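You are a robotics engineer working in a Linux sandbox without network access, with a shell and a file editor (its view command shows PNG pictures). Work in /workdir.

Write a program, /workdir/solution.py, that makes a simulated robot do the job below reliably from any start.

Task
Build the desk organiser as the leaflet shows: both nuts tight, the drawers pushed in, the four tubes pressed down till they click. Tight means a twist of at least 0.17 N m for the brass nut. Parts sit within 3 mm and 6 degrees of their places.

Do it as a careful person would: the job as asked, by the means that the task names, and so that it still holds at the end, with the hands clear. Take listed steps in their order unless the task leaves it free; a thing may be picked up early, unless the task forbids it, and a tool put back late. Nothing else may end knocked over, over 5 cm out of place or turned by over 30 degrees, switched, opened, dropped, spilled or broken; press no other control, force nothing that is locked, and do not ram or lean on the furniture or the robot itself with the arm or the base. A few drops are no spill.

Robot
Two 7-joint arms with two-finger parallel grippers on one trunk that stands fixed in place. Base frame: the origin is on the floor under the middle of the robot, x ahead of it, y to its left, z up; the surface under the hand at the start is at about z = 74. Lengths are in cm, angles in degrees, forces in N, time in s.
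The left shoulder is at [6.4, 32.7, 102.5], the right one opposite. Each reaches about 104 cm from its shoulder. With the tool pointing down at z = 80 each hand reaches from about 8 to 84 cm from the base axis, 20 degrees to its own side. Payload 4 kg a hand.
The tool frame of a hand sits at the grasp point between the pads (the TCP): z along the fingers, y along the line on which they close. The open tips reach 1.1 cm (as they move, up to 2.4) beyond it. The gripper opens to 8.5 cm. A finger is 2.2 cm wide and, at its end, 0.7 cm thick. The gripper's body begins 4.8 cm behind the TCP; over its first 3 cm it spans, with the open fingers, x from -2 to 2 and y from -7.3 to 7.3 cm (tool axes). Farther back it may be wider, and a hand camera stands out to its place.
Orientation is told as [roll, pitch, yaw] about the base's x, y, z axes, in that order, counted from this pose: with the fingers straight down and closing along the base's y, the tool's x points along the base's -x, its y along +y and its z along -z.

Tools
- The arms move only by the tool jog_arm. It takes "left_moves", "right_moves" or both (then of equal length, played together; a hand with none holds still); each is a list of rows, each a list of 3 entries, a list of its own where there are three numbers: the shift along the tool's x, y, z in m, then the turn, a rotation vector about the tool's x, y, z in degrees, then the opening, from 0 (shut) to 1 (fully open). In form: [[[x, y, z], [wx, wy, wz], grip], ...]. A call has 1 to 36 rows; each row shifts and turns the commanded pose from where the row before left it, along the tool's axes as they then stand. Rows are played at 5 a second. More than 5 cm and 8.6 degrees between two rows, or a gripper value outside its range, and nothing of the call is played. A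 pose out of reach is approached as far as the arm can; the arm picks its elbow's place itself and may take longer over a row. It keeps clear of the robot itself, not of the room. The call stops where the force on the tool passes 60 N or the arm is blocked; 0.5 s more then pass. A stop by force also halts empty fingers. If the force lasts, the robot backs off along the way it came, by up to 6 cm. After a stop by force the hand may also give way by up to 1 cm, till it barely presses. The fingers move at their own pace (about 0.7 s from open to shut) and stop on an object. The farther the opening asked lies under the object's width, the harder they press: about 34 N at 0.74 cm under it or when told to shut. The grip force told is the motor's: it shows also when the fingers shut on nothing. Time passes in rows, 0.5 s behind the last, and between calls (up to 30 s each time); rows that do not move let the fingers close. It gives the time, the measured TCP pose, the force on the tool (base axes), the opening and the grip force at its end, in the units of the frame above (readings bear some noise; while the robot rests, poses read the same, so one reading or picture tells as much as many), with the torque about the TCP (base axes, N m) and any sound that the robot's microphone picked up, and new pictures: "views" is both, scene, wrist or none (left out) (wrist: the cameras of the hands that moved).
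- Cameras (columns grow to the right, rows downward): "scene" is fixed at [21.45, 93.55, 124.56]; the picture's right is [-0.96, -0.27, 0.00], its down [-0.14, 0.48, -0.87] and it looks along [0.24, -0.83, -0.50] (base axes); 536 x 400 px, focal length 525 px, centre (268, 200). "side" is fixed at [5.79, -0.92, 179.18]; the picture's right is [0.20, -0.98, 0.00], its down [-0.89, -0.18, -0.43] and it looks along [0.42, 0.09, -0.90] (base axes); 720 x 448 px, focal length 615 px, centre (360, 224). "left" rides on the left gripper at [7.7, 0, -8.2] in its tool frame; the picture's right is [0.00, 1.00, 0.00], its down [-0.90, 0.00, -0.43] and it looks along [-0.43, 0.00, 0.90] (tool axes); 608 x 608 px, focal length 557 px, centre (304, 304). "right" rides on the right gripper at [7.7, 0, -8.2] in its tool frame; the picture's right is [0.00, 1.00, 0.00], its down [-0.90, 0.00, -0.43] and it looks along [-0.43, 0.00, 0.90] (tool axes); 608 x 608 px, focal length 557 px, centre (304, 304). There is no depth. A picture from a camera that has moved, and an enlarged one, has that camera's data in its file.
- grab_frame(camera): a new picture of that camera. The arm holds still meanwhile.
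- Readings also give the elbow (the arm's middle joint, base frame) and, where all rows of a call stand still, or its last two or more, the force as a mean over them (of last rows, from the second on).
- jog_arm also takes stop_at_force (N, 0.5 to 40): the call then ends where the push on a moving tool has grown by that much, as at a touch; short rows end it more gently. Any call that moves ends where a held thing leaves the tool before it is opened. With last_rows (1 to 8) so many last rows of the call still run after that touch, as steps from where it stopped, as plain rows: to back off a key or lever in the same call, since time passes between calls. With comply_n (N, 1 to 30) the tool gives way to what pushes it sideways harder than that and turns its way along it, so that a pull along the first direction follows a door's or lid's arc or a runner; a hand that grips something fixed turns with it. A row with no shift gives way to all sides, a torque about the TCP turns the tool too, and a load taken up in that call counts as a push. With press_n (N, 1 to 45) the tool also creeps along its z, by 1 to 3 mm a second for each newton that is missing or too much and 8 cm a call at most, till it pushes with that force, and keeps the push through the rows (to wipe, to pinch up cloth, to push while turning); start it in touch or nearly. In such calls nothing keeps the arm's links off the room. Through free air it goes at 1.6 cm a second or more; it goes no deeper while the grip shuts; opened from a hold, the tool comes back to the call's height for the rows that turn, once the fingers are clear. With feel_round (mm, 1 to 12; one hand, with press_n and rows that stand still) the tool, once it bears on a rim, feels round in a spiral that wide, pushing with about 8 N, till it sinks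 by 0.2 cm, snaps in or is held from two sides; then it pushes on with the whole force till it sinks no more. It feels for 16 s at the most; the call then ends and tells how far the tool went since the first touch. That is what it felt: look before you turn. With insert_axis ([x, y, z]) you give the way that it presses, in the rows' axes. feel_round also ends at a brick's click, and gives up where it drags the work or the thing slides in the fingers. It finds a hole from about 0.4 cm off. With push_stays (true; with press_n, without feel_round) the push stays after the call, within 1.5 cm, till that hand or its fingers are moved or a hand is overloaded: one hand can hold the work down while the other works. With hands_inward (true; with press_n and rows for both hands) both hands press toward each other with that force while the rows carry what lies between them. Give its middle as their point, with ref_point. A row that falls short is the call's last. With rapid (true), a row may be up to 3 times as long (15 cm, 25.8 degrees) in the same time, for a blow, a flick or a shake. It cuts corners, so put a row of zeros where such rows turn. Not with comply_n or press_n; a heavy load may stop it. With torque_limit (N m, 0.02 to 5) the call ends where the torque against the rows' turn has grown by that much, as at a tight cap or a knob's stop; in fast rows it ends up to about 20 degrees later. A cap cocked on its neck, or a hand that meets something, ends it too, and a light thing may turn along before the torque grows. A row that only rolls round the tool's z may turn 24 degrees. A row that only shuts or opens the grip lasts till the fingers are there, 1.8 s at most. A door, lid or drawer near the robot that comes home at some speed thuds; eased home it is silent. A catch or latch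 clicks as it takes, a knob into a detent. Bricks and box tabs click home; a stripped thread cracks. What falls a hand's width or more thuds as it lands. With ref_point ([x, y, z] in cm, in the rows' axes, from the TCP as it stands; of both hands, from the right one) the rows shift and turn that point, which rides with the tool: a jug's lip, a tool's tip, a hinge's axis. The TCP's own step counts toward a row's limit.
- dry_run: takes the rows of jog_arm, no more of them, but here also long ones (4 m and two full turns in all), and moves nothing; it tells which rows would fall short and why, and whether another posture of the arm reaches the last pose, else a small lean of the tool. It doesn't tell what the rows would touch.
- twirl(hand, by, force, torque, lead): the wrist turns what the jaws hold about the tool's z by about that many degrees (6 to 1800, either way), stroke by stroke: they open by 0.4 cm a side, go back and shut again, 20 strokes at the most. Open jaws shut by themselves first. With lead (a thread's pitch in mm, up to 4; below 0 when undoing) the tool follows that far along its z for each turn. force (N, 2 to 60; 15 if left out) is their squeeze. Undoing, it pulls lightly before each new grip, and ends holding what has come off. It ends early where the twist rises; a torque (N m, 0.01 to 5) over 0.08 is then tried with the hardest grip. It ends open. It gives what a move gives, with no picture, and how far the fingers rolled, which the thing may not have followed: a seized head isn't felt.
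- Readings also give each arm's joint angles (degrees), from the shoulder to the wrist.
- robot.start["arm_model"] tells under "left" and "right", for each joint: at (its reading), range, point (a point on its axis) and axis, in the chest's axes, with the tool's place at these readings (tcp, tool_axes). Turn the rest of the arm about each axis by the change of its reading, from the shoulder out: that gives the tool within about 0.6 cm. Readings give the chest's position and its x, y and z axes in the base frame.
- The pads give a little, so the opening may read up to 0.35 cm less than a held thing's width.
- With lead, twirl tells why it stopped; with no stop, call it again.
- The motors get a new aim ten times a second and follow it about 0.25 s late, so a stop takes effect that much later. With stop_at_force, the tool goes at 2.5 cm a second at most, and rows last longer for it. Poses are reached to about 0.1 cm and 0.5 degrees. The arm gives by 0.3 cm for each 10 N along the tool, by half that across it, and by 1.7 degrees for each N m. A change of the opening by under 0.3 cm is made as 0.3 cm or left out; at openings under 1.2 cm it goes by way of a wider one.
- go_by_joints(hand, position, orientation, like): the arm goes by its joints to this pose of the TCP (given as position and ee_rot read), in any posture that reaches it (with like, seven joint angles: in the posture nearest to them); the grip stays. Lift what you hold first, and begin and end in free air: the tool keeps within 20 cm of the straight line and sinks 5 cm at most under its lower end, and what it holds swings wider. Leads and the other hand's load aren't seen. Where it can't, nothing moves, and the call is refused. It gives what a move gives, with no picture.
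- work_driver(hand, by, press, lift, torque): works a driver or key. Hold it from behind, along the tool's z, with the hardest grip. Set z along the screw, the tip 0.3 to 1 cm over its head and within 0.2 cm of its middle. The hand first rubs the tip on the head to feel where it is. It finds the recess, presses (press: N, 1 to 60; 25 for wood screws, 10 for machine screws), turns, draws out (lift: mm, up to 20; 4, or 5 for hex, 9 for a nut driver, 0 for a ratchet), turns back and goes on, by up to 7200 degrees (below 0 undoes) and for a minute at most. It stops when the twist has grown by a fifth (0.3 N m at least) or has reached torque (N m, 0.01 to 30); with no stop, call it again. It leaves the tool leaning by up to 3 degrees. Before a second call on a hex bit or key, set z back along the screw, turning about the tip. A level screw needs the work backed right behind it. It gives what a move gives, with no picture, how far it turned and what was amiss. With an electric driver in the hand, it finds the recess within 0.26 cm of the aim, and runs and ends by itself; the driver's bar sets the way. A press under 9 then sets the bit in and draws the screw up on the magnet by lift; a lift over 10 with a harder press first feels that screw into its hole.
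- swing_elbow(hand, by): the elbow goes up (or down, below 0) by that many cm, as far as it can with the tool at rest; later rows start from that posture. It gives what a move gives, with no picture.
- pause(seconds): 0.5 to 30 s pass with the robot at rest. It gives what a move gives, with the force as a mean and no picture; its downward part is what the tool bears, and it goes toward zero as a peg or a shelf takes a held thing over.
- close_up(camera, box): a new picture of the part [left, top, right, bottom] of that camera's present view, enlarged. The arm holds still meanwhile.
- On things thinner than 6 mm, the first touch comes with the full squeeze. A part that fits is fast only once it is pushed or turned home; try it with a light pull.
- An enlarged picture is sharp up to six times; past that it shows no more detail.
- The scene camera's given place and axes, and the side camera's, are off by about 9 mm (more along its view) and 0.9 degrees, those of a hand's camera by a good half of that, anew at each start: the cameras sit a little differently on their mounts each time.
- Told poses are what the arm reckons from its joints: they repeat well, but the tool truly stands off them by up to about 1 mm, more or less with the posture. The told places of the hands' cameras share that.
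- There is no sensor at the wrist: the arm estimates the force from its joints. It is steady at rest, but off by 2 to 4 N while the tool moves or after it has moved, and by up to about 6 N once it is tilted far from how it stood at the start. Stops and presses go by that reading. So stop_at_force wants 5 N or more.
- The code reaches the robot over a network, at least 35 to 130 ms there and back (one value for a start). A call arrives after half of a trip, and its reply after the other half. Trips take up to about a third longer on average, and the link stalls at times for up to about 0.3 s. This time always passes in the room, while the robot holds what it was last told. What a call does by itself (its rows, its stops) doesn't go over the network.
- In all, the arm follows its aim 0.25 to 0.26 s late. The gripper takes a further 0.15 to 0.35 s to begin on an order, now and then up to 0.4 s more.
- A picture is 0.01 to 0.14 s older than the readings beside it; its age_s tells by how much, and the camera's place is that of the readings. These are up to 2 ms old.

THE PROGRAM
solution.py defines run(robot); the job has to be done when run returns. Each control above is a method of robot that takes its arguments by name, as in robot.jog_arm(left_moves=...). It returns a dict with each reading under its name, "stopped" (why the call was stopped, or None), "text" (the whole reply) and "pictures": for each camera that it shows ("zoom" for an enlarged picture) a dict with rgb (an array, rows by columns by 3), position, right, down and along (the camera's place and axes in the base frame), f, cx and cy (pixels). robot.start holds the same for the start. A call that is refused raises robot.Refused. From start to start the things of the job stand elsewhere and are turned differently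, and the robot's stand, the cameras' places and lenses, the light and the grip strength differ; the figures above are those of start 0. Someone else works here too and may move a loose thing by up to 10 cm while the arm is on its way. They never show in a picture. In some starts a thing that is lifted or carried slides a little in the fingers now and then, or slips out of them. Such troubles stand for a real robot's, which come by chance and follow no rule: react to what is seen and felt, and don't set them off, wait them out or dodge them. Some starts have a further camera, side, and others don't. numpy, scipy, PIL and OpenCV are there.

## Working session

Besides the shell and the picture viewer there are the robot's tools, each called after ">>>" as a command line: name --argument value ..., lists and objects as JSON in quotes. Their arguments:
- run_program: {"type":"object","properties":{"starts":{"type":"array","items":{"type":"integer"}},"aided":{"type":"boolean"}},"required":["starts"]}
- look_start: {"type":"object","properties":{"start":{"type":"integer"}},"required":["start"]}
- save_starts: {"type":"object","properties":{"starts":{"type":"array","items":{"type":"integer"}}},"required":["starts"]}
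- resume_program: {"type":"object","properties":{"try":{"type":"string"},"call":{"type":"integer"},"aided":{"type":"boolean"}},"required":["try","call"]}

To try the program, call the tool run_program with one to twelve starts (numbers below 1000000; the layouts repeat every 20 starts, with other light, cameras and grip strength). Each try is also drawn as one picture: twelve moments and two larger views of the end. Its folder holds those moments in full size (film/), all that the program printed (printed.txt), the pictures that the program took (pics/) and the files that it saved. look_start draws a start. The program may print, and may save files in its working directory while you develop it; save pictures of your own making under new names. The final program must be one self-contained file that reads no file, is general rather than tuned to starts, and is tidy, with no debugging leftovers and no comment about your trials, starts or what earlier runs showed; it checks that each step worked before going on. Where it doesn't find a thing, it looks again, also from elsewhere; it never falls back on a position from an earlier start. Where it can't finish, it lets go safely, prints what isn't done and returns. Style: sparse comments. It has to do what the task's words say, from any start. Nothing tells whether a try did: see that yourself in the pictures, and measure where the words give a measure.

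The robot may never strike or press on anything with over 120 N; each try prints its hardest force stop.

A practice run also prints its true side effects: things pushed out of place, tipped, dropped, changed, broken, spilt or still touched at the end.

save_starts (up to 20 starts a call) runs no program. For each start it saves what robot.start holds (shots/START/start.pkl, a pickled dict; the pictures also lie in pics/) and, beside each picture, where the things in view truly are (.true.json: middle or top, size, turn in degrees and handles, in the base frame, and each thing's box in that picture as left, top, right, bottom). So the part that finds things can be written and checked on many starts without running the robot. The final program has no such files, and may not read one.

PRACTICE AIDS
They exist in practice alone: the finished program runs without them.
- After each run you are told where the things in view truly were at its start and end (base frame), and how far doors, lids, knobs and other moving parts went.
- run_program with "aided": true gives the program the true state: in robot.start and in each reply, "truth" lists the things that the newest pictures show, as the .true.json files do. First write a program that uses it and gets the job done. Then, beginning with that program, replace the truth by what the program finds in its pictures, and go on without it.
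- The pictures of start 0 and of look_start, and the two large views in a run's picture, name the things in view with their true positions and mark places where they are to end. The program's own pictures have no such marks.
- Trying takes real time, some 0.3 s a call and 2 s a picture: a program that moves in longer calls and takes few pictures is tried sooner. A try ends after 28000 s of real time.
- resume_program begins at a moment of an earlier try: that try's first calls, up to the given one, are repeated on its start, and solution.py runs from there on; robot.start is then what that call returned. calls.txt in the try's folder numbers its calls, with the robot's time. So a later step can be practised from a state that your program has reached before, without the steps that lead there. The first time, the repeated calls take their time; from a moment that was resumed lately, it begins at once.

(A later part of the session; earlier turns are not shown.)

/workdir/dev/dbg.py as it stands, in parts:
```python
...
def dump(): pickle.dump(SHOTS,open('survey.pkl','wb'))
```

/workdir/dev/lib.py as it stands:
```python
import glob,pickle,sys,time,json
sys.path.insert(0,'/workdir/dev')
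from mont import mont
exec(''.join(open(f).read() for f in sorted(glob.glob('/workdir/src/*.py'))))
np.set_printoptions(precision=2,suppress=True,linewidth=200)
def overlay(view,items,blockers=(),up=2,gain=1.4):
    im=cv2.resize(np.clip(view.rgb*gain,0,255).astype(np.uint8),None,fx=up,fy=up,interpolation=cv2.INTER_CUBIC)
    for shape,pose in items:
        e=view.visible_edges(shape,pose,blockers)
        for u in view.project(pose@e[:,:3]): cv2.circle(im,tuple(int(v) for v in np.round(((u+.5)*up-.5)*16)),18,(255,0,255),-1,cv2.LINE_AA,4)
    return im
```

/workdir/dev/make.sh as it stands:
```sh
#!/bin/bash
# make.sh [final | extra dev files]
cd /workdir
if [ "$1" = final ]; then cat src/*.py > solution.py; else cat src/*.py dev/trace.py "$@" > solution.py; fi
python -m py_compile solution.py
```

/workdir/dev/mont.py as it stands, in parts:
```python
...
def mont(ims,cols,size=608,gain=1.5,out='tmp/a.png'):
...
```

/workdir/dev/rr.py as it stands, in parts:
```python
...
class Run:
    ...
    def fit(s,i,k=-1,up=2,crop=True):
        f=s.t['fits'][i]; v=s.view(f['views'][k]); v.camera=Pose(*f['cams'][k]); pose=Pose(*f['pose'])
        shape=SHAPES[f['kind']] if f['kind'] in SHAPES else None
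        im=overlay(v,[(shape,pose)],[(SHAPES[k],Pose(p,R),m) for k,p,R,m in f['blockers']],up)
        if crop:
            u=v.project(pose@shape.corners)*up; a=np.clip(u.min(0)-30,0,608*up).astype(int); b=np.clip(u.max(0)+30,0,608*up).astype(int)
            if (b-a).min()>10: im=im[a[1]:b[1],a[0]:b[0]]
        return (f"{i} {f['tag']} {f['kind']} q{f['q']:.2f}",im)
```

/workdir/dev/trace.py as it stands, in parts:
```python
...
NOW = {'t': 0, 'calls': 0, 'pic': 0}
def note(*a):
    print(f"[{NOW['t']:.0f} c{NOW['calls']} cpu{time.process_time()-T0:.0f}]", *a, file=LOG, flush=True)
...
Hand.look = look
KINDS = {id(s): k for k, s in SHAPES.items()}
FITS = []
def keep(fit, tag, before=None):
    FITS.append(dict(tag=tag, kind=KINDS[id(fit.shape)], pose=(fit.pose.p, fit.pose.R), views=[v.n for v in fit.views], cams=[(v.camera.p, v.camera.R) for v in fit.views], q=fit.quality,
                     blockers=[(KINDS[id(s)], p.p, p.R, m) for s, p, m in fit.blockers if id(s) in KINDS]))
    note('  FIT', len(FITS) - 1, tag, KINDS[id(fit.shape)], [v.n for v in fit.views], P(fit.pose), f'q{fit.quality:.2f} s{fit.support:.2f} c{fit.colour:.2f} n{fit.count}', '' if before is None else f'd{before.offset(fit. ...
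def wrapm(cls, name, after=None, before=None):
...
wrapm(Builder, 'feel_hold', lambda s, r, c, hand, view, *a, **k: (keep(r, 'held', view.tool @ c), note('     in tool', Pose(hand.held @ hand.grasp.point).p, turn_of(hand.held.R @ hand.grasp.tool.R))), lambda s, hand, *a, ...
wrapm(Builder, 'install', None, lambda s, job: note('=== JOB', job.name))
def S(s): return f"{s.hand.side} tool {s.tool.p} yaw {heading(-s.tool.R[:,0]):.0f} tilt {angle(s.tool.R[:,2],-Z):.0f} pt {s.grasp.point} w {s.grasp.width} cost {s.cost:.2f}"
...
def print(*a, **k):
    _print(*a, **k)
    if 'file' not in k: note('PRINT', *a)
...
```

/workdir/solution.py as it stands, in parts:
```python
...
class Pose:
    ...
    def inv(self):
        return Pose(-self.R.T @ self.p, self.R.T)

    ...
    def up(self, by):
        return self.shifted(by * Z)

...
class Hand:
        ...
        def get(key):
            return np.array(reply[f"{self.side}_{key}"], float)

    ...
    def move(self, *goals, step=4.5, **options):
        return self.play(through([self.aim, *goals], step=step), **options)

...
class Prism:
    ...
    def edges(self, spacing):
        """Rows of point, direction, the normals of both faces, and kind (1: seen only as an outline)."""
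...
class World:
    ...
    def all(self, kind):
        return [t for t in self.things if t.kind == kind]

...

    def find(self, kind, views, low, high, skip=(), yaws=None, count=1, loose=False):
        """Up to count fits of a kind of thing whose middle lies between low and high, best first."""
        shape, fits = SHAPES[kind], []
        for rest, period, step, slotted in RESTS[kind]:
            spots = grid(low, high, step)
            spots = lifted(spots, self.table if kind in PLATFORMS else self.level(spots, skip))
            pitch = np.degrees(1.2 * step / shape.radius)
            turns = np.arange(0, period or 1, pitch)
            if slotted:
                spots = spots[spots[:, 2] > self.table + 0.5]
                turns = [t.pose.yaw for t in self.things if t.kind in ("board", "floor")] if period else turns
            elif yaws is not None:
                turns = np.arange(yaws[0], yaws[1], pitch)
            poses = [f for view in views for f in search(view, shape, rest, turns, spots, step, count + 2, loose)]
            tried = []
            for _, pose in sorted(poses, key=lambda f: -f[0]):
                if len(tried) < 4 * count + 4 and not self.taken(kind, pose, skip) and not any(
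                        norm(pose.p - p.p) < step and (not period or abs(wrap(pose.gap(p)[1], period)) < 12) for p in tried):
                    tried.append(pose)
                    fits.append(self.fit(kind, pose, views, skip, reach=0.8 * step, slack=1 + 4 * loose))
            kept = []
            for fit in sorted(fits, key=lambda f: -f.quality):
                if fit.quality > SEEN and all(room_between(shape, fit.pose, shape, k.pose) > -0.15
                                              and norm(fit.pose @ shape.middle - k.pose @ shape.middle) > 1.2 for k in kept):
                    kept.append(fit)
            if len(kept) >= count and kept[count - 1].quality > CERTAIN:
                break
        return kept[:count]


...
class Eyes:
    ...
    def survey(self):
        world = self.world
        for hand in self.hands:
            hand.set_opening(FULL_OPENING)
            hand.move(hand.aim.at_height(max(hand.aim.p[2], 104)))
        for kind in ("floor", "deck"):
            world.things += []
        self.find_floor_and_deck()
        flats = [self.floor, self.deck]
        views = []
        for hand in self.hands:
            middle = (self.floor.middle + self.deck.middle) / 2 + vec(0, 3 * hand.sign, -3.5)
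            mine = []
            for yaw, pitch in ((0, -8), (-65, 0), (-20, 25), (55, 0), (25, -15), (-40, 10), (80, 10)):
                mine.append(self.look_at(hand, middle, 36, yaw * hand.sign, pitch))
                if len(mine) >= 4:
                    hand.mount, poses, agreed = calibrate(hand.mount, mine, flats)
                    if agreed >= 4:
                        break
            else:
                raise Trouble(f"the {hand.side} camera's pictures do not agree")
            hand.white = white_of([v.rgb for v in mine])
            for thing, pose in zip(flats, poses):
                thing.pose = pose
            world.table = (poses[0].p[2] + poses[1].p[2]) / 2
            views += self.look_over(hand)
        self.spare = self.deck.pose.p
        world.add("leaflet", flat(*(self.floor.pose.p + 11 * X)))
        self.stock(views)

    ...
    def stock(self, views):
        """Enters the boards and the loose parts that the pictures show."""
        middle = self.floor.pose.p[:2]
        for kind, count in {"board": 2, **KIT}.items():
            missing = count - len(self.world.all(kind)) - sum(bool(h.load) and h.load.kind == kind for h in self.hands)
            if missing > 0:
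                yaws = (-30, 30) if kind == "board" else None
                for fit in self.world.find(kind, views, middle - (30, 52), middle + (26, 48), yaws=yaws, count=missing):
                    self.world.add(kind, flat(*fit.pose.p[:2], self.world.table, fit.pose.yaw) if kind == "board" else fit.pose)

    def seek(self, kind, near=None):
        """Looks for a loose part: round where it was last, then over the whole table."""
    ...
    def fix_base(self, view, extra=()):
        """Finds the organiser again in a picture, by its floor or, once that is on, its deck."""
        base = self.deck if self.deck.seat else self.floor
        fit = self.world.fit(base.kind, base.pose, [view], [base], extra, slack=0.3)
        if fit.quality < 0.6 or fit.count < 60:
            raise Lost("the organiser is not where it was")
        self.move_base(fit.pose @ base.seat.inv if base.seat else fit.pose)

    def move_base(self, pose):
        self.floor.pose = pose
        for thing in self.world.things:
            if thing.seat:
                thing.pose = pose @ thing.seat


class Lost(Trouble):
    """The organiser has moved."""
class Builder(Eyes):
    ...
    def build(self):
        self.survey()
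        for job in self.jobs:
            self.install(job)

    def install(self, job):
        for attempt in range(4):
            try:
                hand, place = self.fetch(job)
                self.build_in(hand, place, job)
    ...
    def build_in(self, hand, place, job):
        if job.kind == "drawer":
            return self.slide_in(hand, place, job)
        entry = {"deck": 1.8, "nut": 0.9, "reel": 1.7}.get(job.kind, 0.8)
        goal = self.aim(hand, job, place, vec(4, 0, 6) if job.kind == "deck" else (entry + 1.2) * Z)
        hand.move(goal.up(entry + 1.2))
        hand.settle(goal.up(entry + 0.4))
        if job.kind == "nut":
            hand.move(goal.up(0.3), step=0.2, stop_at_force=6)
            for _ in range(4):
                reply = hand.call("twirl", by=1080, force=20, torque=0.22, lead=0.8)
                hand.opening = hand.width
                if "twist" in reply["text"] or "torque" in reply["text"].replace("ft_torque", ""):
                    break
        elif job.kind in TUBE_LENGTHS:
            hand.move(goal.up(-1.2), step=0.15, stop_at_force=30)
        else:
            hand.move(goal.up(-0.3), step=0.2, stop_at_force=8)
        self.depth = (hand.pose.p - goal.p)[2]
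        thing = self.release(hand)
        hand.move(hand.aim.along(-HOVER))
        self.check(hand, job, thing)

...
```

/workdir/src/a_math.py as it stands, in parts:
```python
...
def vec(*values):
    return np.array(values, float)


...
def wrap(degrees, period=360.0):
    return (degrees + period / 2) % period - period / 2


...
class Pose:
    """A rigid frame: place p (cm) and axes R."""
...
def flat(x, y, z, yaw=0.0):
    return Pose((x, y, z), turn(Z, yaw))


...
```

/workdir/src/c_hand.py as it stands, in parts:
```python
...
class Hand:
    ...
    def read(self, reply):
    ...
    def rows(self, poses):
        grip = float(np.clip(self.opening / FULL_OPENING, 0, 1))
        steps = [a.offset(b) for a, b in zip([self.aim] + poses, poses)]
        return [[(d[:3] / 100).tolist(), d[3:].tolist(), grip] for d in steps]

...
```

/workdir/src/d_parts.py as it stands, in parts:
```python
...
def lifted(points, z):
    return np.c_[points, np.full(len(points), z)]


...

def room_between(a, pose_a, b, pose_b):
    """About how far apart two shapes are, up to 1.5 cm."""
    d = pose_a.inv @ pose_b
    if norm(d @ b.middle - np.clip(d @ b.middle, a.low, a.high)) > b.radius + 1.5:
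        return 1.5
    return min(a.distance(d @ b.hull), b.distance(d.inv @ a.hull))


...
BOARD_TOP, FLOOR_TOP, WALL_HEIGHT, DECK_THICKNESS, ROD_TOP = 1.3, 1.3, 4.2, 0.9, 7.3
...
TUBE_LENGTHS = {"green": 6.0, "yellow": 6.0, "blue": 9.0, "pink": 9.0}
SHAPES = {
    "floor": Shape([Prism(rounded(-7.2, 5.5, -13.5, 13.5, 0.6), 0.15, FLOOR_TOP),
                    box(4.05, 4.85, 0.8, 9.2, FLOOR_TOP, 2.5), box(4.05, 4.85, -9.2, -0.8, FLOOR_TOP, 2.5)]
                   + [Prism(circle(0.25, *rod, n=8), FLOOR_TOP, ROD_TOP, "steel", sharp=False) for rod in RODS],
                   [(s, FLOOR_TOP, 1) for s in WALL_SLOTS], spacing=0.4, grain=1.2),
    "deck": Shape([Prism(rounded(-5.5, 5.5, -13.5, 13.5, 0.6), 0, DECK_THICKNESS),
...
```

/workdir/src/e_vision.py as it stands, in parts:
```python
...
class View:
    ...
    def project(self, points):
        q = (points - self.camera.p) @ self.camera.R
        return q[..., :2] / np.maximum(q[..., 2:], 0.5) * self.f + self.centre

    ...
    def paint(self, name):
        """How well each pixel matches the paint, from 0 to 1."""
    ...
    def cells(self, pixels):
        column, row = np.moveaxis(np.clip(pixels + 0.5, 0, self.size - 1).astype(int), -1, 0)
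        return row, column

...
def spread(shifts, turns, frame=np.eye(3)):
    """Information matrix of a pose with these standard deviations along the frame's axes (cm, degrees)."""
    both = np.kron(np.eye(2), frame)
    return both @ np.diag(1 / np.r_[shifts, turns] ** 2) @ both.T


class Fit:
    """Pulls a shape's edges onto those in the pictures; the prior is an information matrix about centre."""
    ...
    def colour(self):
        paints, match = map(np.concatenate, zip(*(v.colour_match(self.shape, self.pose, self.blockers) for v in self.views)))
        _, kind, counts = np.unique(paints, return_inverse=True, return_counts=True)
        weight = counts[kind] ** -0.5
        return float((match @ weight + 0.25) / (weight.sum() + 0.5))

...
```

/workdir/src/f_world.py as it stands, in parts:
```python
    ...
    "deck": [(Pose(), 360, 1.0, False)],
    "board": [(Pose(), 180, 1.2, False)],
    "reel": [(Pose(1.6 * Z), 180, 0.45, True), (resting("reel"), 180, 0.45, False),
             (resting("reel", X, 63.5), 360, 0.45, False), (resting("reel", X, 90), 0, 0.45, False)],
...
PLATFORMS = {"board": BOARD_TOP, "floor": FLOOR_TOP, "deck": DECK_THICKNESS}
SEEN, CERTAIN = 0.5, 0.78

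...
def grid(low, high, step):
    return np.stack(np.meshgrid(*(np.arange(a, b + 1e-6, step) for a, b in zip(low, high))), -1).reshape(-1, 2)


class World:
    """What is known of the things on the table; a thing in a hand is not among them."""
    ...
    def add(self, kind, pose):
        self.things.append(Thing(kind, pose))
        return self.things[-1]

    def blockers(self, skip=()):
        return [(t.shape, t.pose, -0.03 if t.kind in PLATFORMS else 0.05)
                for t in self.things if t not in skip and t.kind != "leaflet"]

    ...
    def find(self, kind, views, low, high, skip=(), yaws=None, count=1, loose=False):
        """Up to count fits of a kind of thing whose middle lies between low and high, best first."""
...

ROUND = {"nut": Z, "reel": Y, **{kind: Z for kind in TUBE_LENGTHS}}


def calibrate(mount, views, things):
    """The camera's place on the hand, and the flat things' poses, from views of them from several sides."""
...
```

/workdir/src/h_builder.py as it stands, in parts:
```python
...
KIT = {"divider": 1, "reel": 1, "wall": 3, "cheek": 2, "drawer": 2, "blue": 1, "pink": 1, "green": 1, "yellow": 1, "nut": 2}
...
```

View /workdir/tmp/a.png

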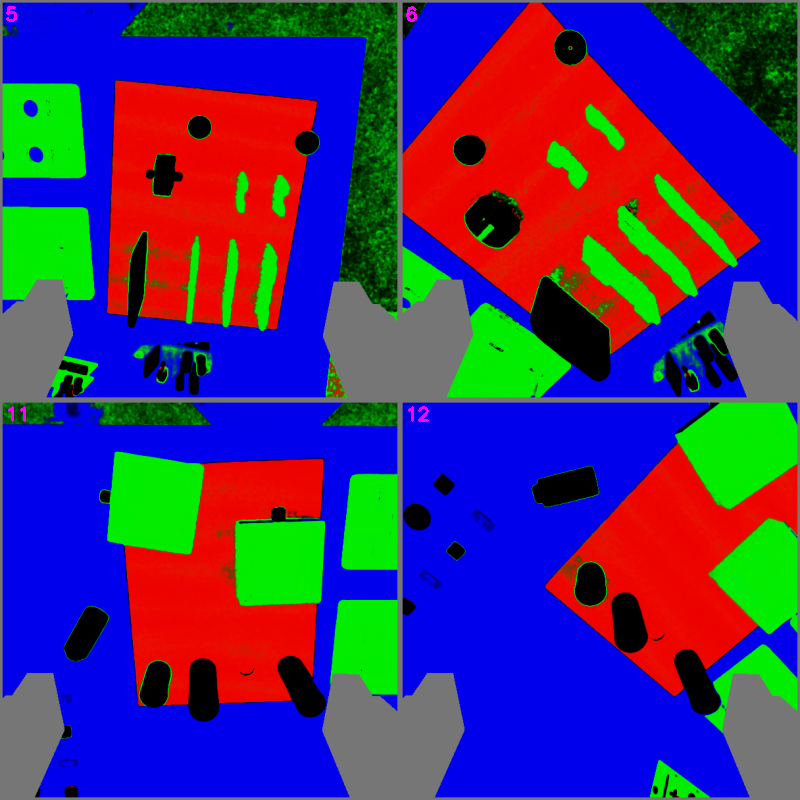

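```bash
cd /workdir && python - <<'EOF'
import re
def sub(f,a,b,n=1):
    s=open(f).read(); assert a in s,(f,a); open(f,'w').write(s.replace(a,b,n))
sub('src/d_parts.py','''def room_between(a''','''class Assembly:
    """Several (shape, pose) that move as one; they hide each other only when given as blockers."""

    def __init__(self, members):
        def placed(rows, pose, n):
            turned = (rows[:, 3:n].reshape(-1, 3) @ pose.R.T).reshape(len(rows), -1)
            return np.c_[pose @ rows[:, :3], turned, rows[:, n:]]

        self.edges = np.vstack([placed(s.edges, pose, 12) for s, pose in members])
        self.skin = np.vstack([placed(s.skin, pose, 6) for s, pose in members])
        self.paints = np.concatenate([s.paints for s, _ in members])
        self.prisms, self.middle, self.radius = [], members[0][0].middle, 0.0


def room_between(a''')
sub('src/f_world.py','''    "board": [(Pose(), 180, 1.2, False)],
''','')
sub('src/f_world.py','''

ROUND = {"nut": Z, "reel": Y, **{kind: Z for kind in TUBE_LENGTHS}}
''','''
    def find_board(self, views, low, high):
        """The tray that the parts come on, from the patch of its colour."""
        shape, step = SHAPES["board"], 0.25
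        spots = lifted(grid(low, high, step), self.table + BOARD_TOP)
        patch = np.zeros(len(spots), bool)
        for view in views:
            pixels = view.project(spots)
            patch |= view.inside(pixels) & (view.paint("board")[view.cells(pixels)] > 0.7)
        patch = cv2.morphologyEx(np.uint8(patch).reshape(-1, int((spots[:, 1] == spots[0, 1]).sum())), cv2.MORPH_OPEN, np.ones((4, 4)))
        _, labels, stats, _ = cv2.connectedComponentsWithStats(cv2.dilate(patch, np.ones((7, 7))))
        if len(stats) < 2:
            return None
        inside = (labels == 1 + stats[1:, cv2.CC_STAT_AREA].argmax()) & (patch > 0)
        centre, size, yaw = cv2.minAreaRect(np.float32(spots[inside.ravel(), :2]))
        if abs(np.sort(size)[::-1] - 2 * shape.high[:2]).max() > 4:
            return None
        pose = flat(*centre, self.table, wrap(yaw + 90 * (size[0] < size[1]), 180))
        pose = Fit(shape, pose, views, spread((1, 1, 0.01), (0.01, 0.01, 2)), self.blockers(), 1.0).pose
        return flat(*pose.p[:2], self.table, pose.yaw)
''')
sub('src/f_world.py','''SEEN, CERTAIN''','''ROUND = {"nut": Z, "reel": Y, **{kind: Z for kind in TUBE_LENGTHS}}
SEEN, CERTAIN''')
EOF
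cat > tmp/x.py <<'EOF'
exec(open('dev/rr.py').read())
R=Run('006')
vs=[R.view(n) for n in (5,6,11,12)]
w=World(); w.table=73.92
w.add('floor',flat(56.49,10.93,73.9)); w.add('deck',flat(39.98,10.93,73.92))
t=time.time()
a=w.find_board(vs[:2],(25,20),(85,65)); b=w.find_board(vs[2:],(25,-45),(85,2))
print(a.p,a.yaw,b.p,b.yaw,time.time()-t)
w.add('board',a); w.add('board',b)
middle=vec(56.49,10.93)
for kind,count in KIT.items():
    t=time.time()
    for fit in w.find(kind,vs,middle - (30, 52), middle + (26, 48),count=count):
        w.add(kind,fit.pose); print(kind,fit.pose.p,f'y{fit.pose.yaw:.1f} t{fit.pose.tilt:.1f} q{fit.quality:.2f} s{fit.support:.2f} c{fit.colour:.2f} n{fit.count} {time.time()-t:.1f}s')
mont([(str(v.n),overlay(v,[(t.shape,t.pose) for t in w.things],w.blockers())) for v in vs[::2]],2,700,1.0)
EOF
python tmp/x.py
```

```text
[50.03 38.84 73.92] -5.406689295936456 [ 48.25 -16.81  73.92] 2.0582355133913146 0.29430651664733887
divider [56.81 31.31 75.3 ] y-5.5 t0.3 q0.96 s0.97 c0.96 n438 1.5s
reel [44.58 34.48 76.86] y-6.1 t0.4 q0.71 s0.93 c0.69 n258 2.6s
wall [58.29 46.74 75.29] y-5.4 t0.2 q0.89 s0.90 c0.94 n550 3.3s
wall [57.47 37.79 75.26] y-5.4 t0.2 q0.88 s0.88 c0.97 n554 3.3s
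wall [57.88 42.27 75.27] y-5.4 t0.3 q0.88 s0.88 c0.96 n550 3.3s
cheek [46.44 43.34 75.26] y-5.5 t0.1 q0.92 s0.93 c0.96 n479 2.8s
cheek [46.84 47.86 75.26] y-5.4 t0.8 q0.92 s0.93 c0.96 n404 2.8s
drawer [ 37.85 -24.54  75.26] y81.3 t0.3 q0.95 s0.96 c0.91 n488 7.8s
drawer [ 44.08 -11.07  75.28] y2.1 t0.2 q0.92 s0.93 c0.97 n586 7.8s
blue [57.98 -8.19 75.25] y0.0 t0.2 q0.86 s0.87 c0.97 n352 0.8s
pink [ 58.34 -19.42  75.27] y0.0 t0.2 q0.92 s0.94 c0.97 n354 0.2s
green [ 58.57 -25.    75.31] y-0.0 t0.1 q0.78 s0.85 c0.84 n303 0.2s
yellow [ 55.76 -35.36  75.36] y-33.9 t90.4 q0.72 s0.85 c0.76 n296 1.9s
nut [39.18 38.52 75.31] y0.0 t0.5 q0.83 s0.84 c0.94 n278 3.4s
nut [40.81 50.73 75.23] y-0.0 t0.4 q0.75 s0.76 c0.97 n277 3.4s
```

View /workdir/tmp/a.png

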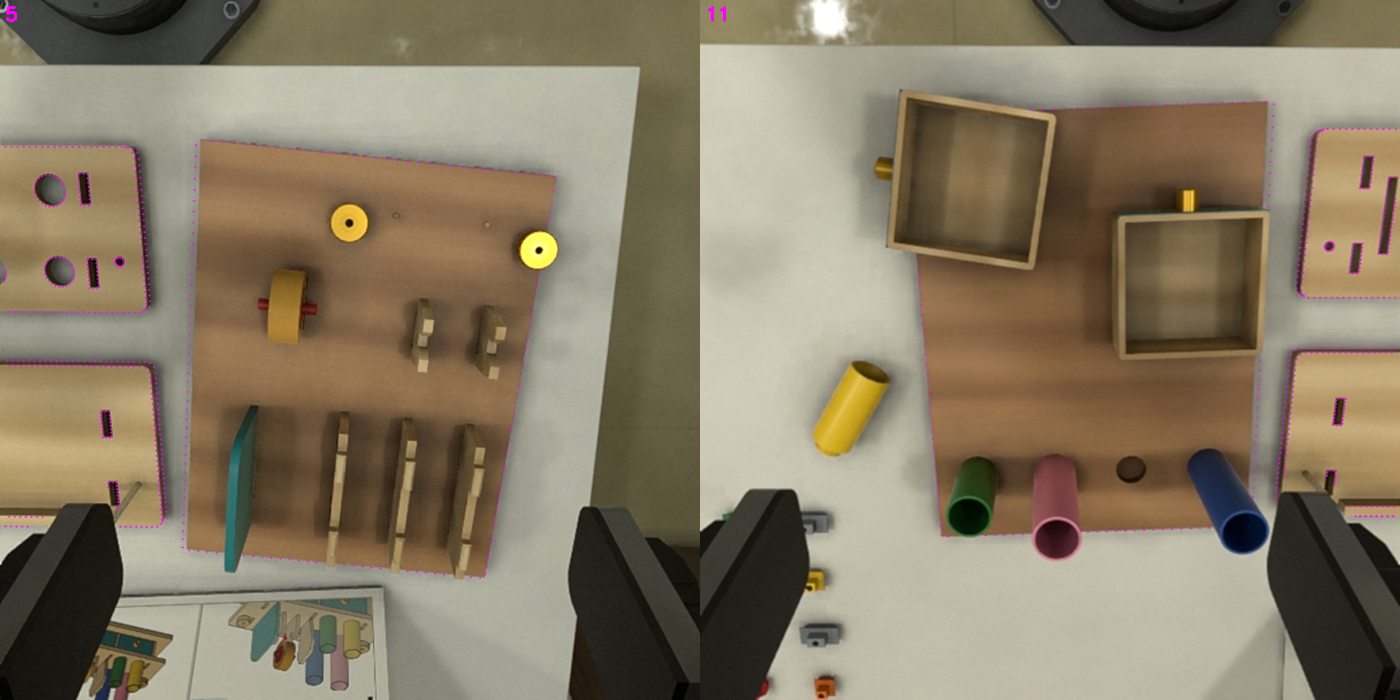

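```bash
cd /workdir && cat > dev/ed.py <<'EOF'
def sub(f,a,b,n=1):
    f='/workdir/'+(f if '/' in f else [g for g in __import__('glob').glob('src/*.py') if g.startswith('src/'+f)][0])
    s=open(f).read(); assert a in s,(f,a); open(f,'w').write(s.replace(a,b,n))
EOF
python - <<'EOF'
exec(open('dev/ed.py').read())
sub('h','''        for kind in ("floor", "deck"):
            world.things += []
''','')
sub('h','''        middle = self.floor.pose.p[:2]
        for kind, count in {"board": 2, **KIT}.items():
            missing = count - len(self.world.all(kind)) - sum(bool(h.load) and h.load.kind == kind for h in self.hands)
            if missing > 0:
                yaws = (-30, 30) if kind == "board" else None
                for fit in self.world.find(kind, views, middle - (30, 52), middle + (26, 48), yaws=yaws, count=missing):
                    self.world.add(kind, flat(*fit.pose.p[:2], self.world.table, fit.pose.yaw) if kind == "board" else fit.pose)
''','''        middle = self.floor.pose.p[:2]
        for low, high in (((-32, 10), (22, 52)), ((-32, -52), (22, -10))):
            pose = self.world.find_board(views, middle + low, middle + high)
            if pose:
                self.world.add("board", pose)
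        for kind, count in KIT.items():
            for fit in self.world.find(kind, views, middle - (30, 52), middle + (26, 48), count=count):
                self.world.add(kind, fit.pose)
''')
sub('h','''        base = self.deck if self.deck.seat else self.floor
        fit = self.world.fit(base.kind, base.pose, [view], [base], extra, slack=0.3)
        if fit.quality < 0.6 or fit.count < 60:
            raise Lost("the organiser is not where it was")
        self.move_base(fit.pose @ base.seat.inv if base.seat else fit.pose)
''','''        fit = self.world.fit_organiser(self.floor.pose, [view], extra)
        if fit.quality < 0.6 or fit.count < 40:
            raise Lost("the organiser is not where it was")
        self.move_base(fit.pose)
''')
sub('h','''        self.spare = self.deck.pose.p
''','''        self.spare, self.floor.seat = self.deck.pose.p, Pose()
''')
sub('f','''    def find(self, kind''','''    def fit_organiser(self, pose, views, extra=(), reach=0.4):
        """Fits the floor with the wooden plates that are built in."""
        built = [t for t in self.things if t.seat]
        frame = Assembly([(t.shape, t.seat) for t in built if t.kind in ("floor", "wall", "deck", "cheek", "divider")])
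        blockers = [(t.shape, pose @ t.seat, -0.025) for t in built] + self.blockers(built) + list(extra)
        return Fit(frame, pose, views, spread((0.6, 0.6, 0.05), (0.1, 0.1, 2), pose.R.T), blockers, reach)

    def find(self, kind''')
sub('h','''hand.move(goal.up(-0.3), step=0.2, stop_at_force=8)''','''hand.move(goal.up(-0.3), step=0.2, stop_at_force=14)''')
sub('dev/trace.py','''KINDS = {id(s): k for k, s in SHAPES.items()}''','''class _K(dict):
    def __missing__(s, k): return 'organiser'
KINDS = _K({id(s): k for k, s in SHAPES.items()})''')
sub('dev/trace.py','''wrapm(Builder, 'install', None, lambda s, job: note('=== JOB', job.name))''','''wrapm(World, 'fit_organiser', lambda s, r, c, pose, *a, **k: keep(r, 'base', pose))
def U(p): return p and (p.p.tolist(), p.R.tolist())
def save_state(s):
    st = dict(table=s.world.table, spare=list(s.spare), things=[(t.kind, U(t.pose), U(t.seat)) for t in s.world.things],
              jobs=[s.world.things.index(j.thing) if j.thing in s.world.things else None for j in s.jobs], done=[j.done for j in s.jobs],
              hands=[(U(h.mount), list(h.white), U(h.aim), h.opening) for h in s.hands], model=s.robot.start['arm_model'])
    pickle.dump(st, open(f"state_{NOW['calls']}.pkl", 'wb'))
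def load_state(robot, blob):
    import base64
    st = pickle.loads(base64.b64decode(blob)); V = lambda u: u and Pose(*u)
    if 'arm_model' not in robot.start: robot.start['arm_model'] = st['model']
    s = Builder(robot); s.world.table, s.spare = st['table'], np.array(st['spare'])
    for k, p, seat in st['things']: s.world.add(k, V(p)).seat = V(seat)
    s.floor, s.deck = s.world.all('floor')[0], s.world.all('deck')[0]
    for j, i, d in zip(s.jobs, st['jobs'], st['done']): j.thing, j.done = (None if i is None else s.world.things[i]), d
    for h, (m, w, aim, o) in zip(s.hands, st['hands']): h.mount, h.white, h.aim, h.opening = V(m), np.array(w), V(aim), o
    return s
wrapm(Builder, 'install', None, lambda s, job: (note('=== JOB', job.name), save_state(s)))''')
sub('dev/rr.py','''        shape=SHAPES[f['kind']] if f['kind'] in SHAPES else None
''','''        shape=SHAPES.get(f['kind'])
        if shape is None:
            shape=Assembly([(SHAPES[k],pose.inv@Pose(p,R)) for k,p,R,m in f['blockers'] if m==-0.025 and k in ("floor", "wall", "deck", "cheek", "divider")]); shape.corners=shape.edges[:,:3]
''')
EOF
cat > dev/resume.sh <<'EOF'
#!/bin/bash
# resume.sh RUNPREFIX CALL [extra.py]: solution.py that goes on from a saved state
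cd /workdir
f=$(ls runs/$1*/state_$2.pkl | head -1)
{ echo "BLOB = '$(base64 -w0 $f)'"; if [ -n "$3" ]; then cat $3; else echo "def DEV(robot):
    NOW['calls'] = $2
    load_state(robot, BLOB).assemble()"; fi; } > tmp/_res.py
dev/make.sh tmp/_res.py
EOF
chmod +x dev/resume.sh
python - <<'EOF'
exec(open('dev/ed.py').read())
sub('h','''        self.survey()
        for job in self.jobs:
            self.install(job)
''','''        self.survey()
        self.assemble()

    def assemble(self):
        for job in self.jobs:
            if not job.done:
                self.install(job)
''')
EOF
dev/make.sh; head -20 runs/006_start0/calls.txt | cut -c1-150; tail -3 runs/006_start0/calls.txt | cut -c1-150
```

```text
1 1.3 s jog_arm
2 2.2 s jog_arm
3 5.0 s jog_arm
4 10.3 s go_by_joints
5 10.4 s dry_run
6 12.6 s jog_arm
7 14.2 s jog_arm
8 22.5 s go_by_joints
9 22.6 s dry_run
10 25.0 s jog_arm
11 25.1 s grab_frame
12 27.9 s dry_run
13 30.1 s jog_arm
14 30.2 s grab_frame
15 30.4 s dry_run
16 38.2 s jog_arm
17 39.6 s jog_arm
18 39.7 s grab_frame
19 40.2 s dry_run
20 42.8 s jog_arm
125 226.0 s dry_run
126 228.6 s jog_arm
127 228.7 s grab_frame
```

>>> run_program --starts '[0]'

```text
start 0: the program ran to its end; ended at 503 s after 355 calls; force stops 0; side effects: none; picture: runs/007_start0/film.png
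truly, at the start (base frame, cm): organiser floor middle [55.6, 11.0, 77.6], turned -90.0 degrees; handled deck middle [40.0, 11.0, 77.9], turned -90.0 degrees; side wall middle [58.4, 46.8, 77.4], turned -95.0 degrees; side wall middle [57.9, 42.3, 77.4], turned -95.0 degrees; side wall middle [57.5, 37.8, 77.4], turned -95.0 degrees; little drawer middle [43.4, -11.0, 77.2], turned -88.0 degrees; little drawer middle [37.8, -25.2, 77.2], turned -9.0 degrees; forked cheek middle [46.9, 47.8, 77.1], turned -95.0 degrees; forked cheek middle [46.5, 43.4, 77.1], turned -95.0 degrees; tape reel middle [44.7, 34.5, 76.9], turned -95.0 degrees; note divider middle [56.9, 31.3, 78.6], turned -95.0 degrees; brass nut middle [40.9, 50.7, 76.0], turned -67.0 degrees; brass nut middle [39.2, 38.5, 76.0], turned -10.0 degrees; pencil tube middle [58.5, -19.3, 79.4], turned 92.0 degrees; pencil tube middle [58.0, -8.1, 79.4], turned 92.0 degrees; pencil tube middle [53.6, -33.9, 75.5], turned 149.0 degrees
truly, at the end (base frame, cm): organiser floor middle [55.6, 11.0, 77.6], turned -90.0 degrees; handled deck middle [56.5, 11.0, 83.4], turned -90.0 degrees; side wall middle [56.5, 21.0, 77.4], turned -90.0 degrees; side wall middle [56.5, 11.0, 77.4], turned -90.0 degrees; side wall middle [56.5, 1.0, 77.4], turned -90.0 degrees; little drawer middle [43.4, -11.0, 77.2], turned -88.0 degrees; little drawer middle [37.8, -25.2, 77.2], turned -9.0 degrees; forked cheek middle [46.9, 47.8, 77.1], turned -95.0 degrees; forked cheek middle [46.5, 43.3, 77.1], turned -95.0 degrees; tape reel middle [44.6, 34.5, 76.9], turned -95.0 degrees; note divider middle [56.9, 31.3, 78.6], turned -96.0 degrees; brass nut middle [39.3, 11.0, 74.7], turned -62.0 degrees; brass nut middle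 [57.1, 25.4, 75.2], turned -156.0 degrees; pencil tube middle [58.5, -19.3, 79.4], turned 92.0 degrees; pencil tube middle [58.0, -8.1, 79.4], turned 92.0 degrees; pencil tube middle [53.6, -33.9, 75.5], turned 149.0 degrees
left nut: the organiser is not where it was
left nut: no way to hold the left nut was found
left nut: no way to hold the left nut was found
left nut: no way to hold the left nut was found
 "solution.py", line 1410, in assemble
    self.install(job)
    ~~~~~~~~~~~~^^^^^
  File "solution.py", line 1698, in f
    r = g(self, *a, **k)
  File "solution.py", line 1424, in install
    raise Trouble(f"the {job.name} could not be fitted")
<run_path>.Trouble: the left nut could not be fitted
```

```bash
cd /workdir && awk '/=== JOB deck/{p=1} p' runs/007_start0/log.txt | cut -c1-420 | sed 's/ cpu[0-9]*//' | sed -n '12,75p'; grep -n "depth" runs/007_start0/log.txt
```

```text
[225 c126]      jog_a l 1  [40.   10.99 81.26] [-0.2  0.   0. ] F [-0.5  0.4 -0.1] w 0.61 33.3 q  
[226 c127]      jog_a l 3  [39.99 10.98 82.76] [-0.2 -0.1  0.1] F [-0.3 -0.1 -3.5] w 0.61 32.9 q  
[226 c127]  PLACE left tool [56.52 10.95 86.74] yaw -0 tilt 0 pt [0.  0.  5.6] w 0.6 cost 0.00
[229 c129]      jog_a l 10  [60.57 11.01 92.75] [-0.2  0.   0. ] F [ 0.3 -0.8 -2.9] w 0.61 32.7 q [  0  52 -52  63  39  80 135] 
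[229 c130]   look 27 left [60.57 11.01 92.75] y-180.0 t179.7
[229 c130]   FIT 37 held deck [27] [60.54 10.96 85.48] y0.0 t0.1 q0.98 s0.99 c0.96 n336 d[ 0.01 -0.01  0.02  0.12 -0.02  0.01]
[229 c130]      in tool [ 0.03 -0.03  1.67] [-0.12  0.06 -0.01]
[229 c130]   FIT 38 base organiser [27] [56.47 10.97 73.97] y-0.1 t0.2 q0.89 s0.91 c0.97 n330 d[-0.01  0.02  0.02 -0.17 -0.   -0.07]
[230 c131]      jog_a l 2  [56.48 11.1  89.81] [-0.2  0.   0. ] F [ 0.6 -0.9 -4.7] w 0.61 33.1 q  
[232 c132]      jog_a l 3  [56.61 11.03 88.94] [-0.6 -0.2 -0.4] F [ 0.  -0.2 -1.4] w 0.61 32.9 q  
[233 c133]      jog_a l 3  [56.49 11.   88.89] [-0.3  0.5  0.2] F [ 0.1  0.3 -0.8] w 0.61 33.0 q  
[234 c134]      jog_a l 3  [56.49 11.06 88.98] [-0.2  0.  -0.2] F [ 0.9 -1.3 -1.6] w 0.61 33.0 q  
[237 c135]    ! jog_a l 13 {'stop_at_force': 14} [56.5  11.01 86.76] [-0.1  0.  -0.2] F [-0.3  0.5  3. ] w 0.61 32.7 q [ -2  53 -51  78  42  69 128] 
[239 c136]      jog_a l 1  [56.5  11.02 86.76] [-0.1  0.  -0.2] F [ 0.4  0.1 -0.3] w 2.99 0.1 q  
[240 c137]      jog_a l 2  [56.58 11.11 93.03] [-0.2 -0.1 -0.2] F [ 1.3 -1.3 -2.2] w 2.99 0.2 q  
[240 c138]   look 28 left [56.58 11.11 93.03] y179.7 t179.8
[240 c138]   FIT 39 base organiser [28] [56.46 11.   73.99] y-0.3 t0.2 q0.97 s0.97 c0.98 n677 d[-0.02  0.03  0.02  0.14  0.04 -0.14]
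[240 c138]   FIT 40 fit deck [28] [56.48 11.   79.49] y-0.3 t0.2 q0.98 s0.99 c0.98 n519 d[ 0.   -0.   -0.    0.02 -0.03 -0.  ]
[240 c138]  depth 0.015549646192198452
[240 c138] === JOB left nut
[240 c138]  PICK nut left tool [39.1  38.48 78.09] yaw -0 tilt 0 pt [0.  0.  0.9] w 2.45 cost 0.21
[243 c139]      jog_a l 1  [56.57 11.1  92.98] [-0.1  0.  -0.2] F [ 1.2 -1.3 -2.1] w 3.82 0.0 q  
[246 c141]      jog_a l 12  [39.06 38.43 84.66] [ 0.4 -0.2 -0.3] F [-0.7  0.8 -0.9] w 3.82 0.0 q [-51  36 -59 122  44  46 144] 
[246 c142]   look 29 left [39.06 38.43 84.66] y179.7 t179.6
[246 c142]   FIT 41 fit nut [29] [38.88 38.48 75.9 ] y-0.0 t1.0 q0.80 s0.89 c0.83 n146 d[-0.22 -0.01  0.63 -0.28 -0.87  0.  ]
[247 c143]      jog_a l 1  [38.79 38.49 81.73] [ 0.1 -1.  -0.3] F [ 0.1  0.7 -0.5] w 3.82 0.1 q  
[247 c144]   look 30 left [38.79 38.49 81.73] y179.7 t178.9
[247 c144]   FIT 42 fit nut [29, 30] [38.94 38.49 75.8 ] y-0.0 t2.0 q0.76 s0.90 c0.77 n291 d[ 0.06  0.01 -0.1   0.03 -0.95 -0.  ]
[248 c145]      jog_a l 1  [38.8  38.53 81.26] [ 0.  -2.3 -0.2] F [-0.2 -0.2 -0.8] w 3.82 0.1 q  
[250 c146]    ! jog_a l 6 {'stop_at_force': 8} [38.92 38.49 78.7 ] [ 0.  -2.2 -0.2] F [-0.2 -1.4 -1. ] w 3.82 0.0 q  
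[251 c147]      jog_a l 1  [38.93 38.49 78.72] [ 0.  -2.3 -0.2] F [-0.1 -1.4 -0.7] w 2.48 34.0 q  
[252 c148]      jog_a l 3  [38.89 38.52 80.23] [ 0.  -2.3 -0.1] F [ 0.8 -0.9 -2. ] w 2.48 34.0 q  
[252 c148]  PLACE left tool [58.54 22.89 83.2 ] yaw -0 tilt 0 pt [0.  0.  0.9] w 2.45 cost 0.00
[256 c150]      jog_a l 12  [58.66 22.85 85.53] [ 0.1 -0.1 -0.5] F [ 1.  -1.1 -1.1] w 2.48 33.9 q [-16  52 -52  82  43  66 138] 
[256 c151]   look 31 left [58.66 22.85 85.53] y179.4 t179.8
[256 c151]   FIT 43 held nut [31] [58.42 22.84 82.58] y-0.5 t2.1 q0.89 s0.92 c0.92 n135 d[-0.14 -0.02 -0.04 -0.04  1.94  0.01]
[256 c151]      in tool [ 0.21 -0.02  2.05] [ 0.04  2.24 -0.01]
[256 c151]   FIT 44 base organiser [31] [56.47 10.97 74.  ] y-0.2 t0.2 q0.90 s0.92 c0.97 n179 d[ 0.01 -0.03  0.01  0.   -0.01  0.06]
[257 c152]      jog_a l 1  [58.6  22.89 85.59] [ 0.2 -2.2 -0.5] F [ 0.5 -1.  -1.8] w 2.48 34.1 q  
[258 c153]      jog_a l 3  [58.74 22.93 84.73] [ 0.2 -2.1  0.1] F [ 0.3 -0.8  1.8] w 2.48 33.6 q  
[259 c154]      jog_a l 3  [58.67 22.8  84.71] [-0.3 -2.3 -0.4] F [2.3 1.2 2.6] w 2.48 33.5 q  
[260 c155]      jog_a l 3  [58.69 22.87 84.73] [ 0.  -1.5  0. ] F [0.9 0.2 4.1] w 2.48 34.1 q  
[262 c156]    ! jog_a l 5 {'stop_at_force': 6} [58.76 22.87 84.63] [ 0.1 -2.   0. ] F [ 1.2  1.  -0.1] w 2.48 33.8 q  ["stopped in row 4 (left hand): the force on the tool changed by as much as was asked; the commanded pose now lies on the row's line, as far along as the tool got"]
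[281 c157]    ! twirl l 0 {'hand': 'left', 'by': 1080, 'force': 20, 'torque': 0.22, 'lead': 0.8} [58.68 22.89 84.37] [ -1.    1.5 149.8] F [-0.4 -0.3 -1.1] w 0.0 27.2 q [  4  42 -12  86  11  52  11] ['fingers rolled: 30.0', 'strokes: 1', 'stopped: the grip shut on nothing']
[283 c158]    ! twirl l 0 {'hand': 'left', 'by': 1080, 'force': 20, 'torque': 0.22, 'lead': 0.8} [58.68 22.89 84.37] [ -1.    1.5 149.8] F [-0.3 -0.3 -1.1] w 0.0 27.4 q [  4  42 -12  86  11  52  11] ['fingers rolled: 0.0', 'strokes: 0', 'stopped: the jaws are shut, and hold nothing']
[285 c159]    ! twirl l 0 {'hand': 'left', 'by': 1080, 'force': 20, 'torque': 0.22, 'lead': 0.8} [58.68 22.89 84.37] [ -1.    1.5 149.8] F [-0.3 -0.3 -1.1] w 0.0 27.2 q [  4  42 -12  86  11  52  11] ['fingers rolled: 0.0', 'strokes: 0', 'stopped: the jaws are shut, and hold nothing']
[287 c160]    ! twirl l 0 {'hand': 'left', 'by': 1080, 'force': 20, 'torque': 0.22, 'lead': 0.8} [58.68 22.9  84.37] [ -1.    1.5 149.8] F [-0.3 -0.3 -1.1] w 0.0 27.0 q [  4  42 -12  86  11  52  11] ['fingers rolled: 0.0', 'strokes: 0', 'stopped: the jaws are shut, and hold nothing']
[288 c161]      jog_a l 1  [58.68 22.89 84.37] [ -1.    1.5 149.8] F [-0.4 -0.4 -1.1] w 3.82 0.0 q  
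[289 c162]      jog_a l 2  [58.47 22.89 90.85] [ -1.    1.6 149.8] F [-0.9 -1.3 -1.2] w 3.82 0.0 q  
[289 c163]   look 32 left [58.47 22.89 90.85] y-30.2 t178.3
[289 c163]   FIT 45 base organiser [32] [56.46 11.   73.96] y-0.2 t0.3 q0.47 s0.85 c0.50 n214 d[-0.01  0.03 -0.05 -0.05  0.09 -0.04]
[289 c163] PRINT left nut: the organiser is not where it was
[289 c163]  PICK nut left tool [40.82 50.76 78.06] yaw 0 tilt 0 pt [0.  0.  0.9] w 2.45 cost 0.26
[297 c165]      jog_a l 23  [40.81 50.77 84.52] [-0.2  0.1 -0.2] F [ 0.5  0.  -0.7] w 3.82 0.0 q [-66  43 -60 112  47  54 162] 
[297 c166]   look 33 left [40.81 50.77 84.52] y179.8 t179.8
[297 c166]   FIT 46 fit nut [33] [40.57 50.69 75.9 ] y-180.0 t0.8 q0.82 s0.86 c0.88 n146 d[ 0.26  0.06  0.67 -0.06  0.78  0.  ]
[298 c167]      jog_a l 1  [40.46 50.67 81.66] [-0.3 -0.7 -0.1] F [-0.1 -0.1  0.3] w 3.82 0.1 q  
[298 c168]   look 34 left [40.46 50.67 81.66] y179.9 t179.2
[298 c168]   FIT 47 fit nut [33, 34] [40.66 50.67 75.68] y-180.0 t1.9 q0.70 s0.74 c0.87 n291 d[-0.09  0.02 -0.22  0.32  1.    0.  ]
[299 c169]      jog_a l 1  [40.47 50.67 81.07] [-0.5 -1.8  0. ] F [ 0.5  0.3 -0.3] w 3.82 0.1 q  
[301 c170]    ! jog_a l 6 {'stop_at_force': 8} [40.54 50.7  78.47] [-0.5 -1.8 -0.1] F [-1.4  0.2 -2.2] w 3.82 0.1 q  
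[302 c171]      jog_a l 1  [40.54 50.71 78.48] [-0.5 -1.8 -0.1] F [-1.4  0.5 -1.8] w 2.48 33.6 q  
[303 c172]      jog_a l 3  [40.57 50.7  80.03] [-0.5 -1.9 -0.1] F [-0.6  0.4 -0.5] w 2.48 33.7 q  
[303 c172]  SETDOWN left tool [38.99 10.92 76.82] yaw -0 tilt 0 pt [0.  0.  0.9] w 2.45 cost 0.00
90:[171 c78 cpu39]  depth 0.03022640352693884
118:[193 c97 cpu41]  depth 0.02028589120031654
147:[215 c117 cpu42]  depth 0.0636798819786577
177:[240 c138 cpu43]  depth 0.015549646192198452
```

```bash
cd /workdir && cat > tmp/x.py <<'EOF'
exec(open('dev/rr.py').read())
R=Run('007')
mont([R.fit(41),R.fit(42),R.fit(43),('31',R.view(31).rgb*1.4),('32',R.view(32).rgb*1.4),('30',R.view(30).rgb*1.4)],3,450,1.0)
EOF
python tmp/x.py
```

```text
(no output)
```

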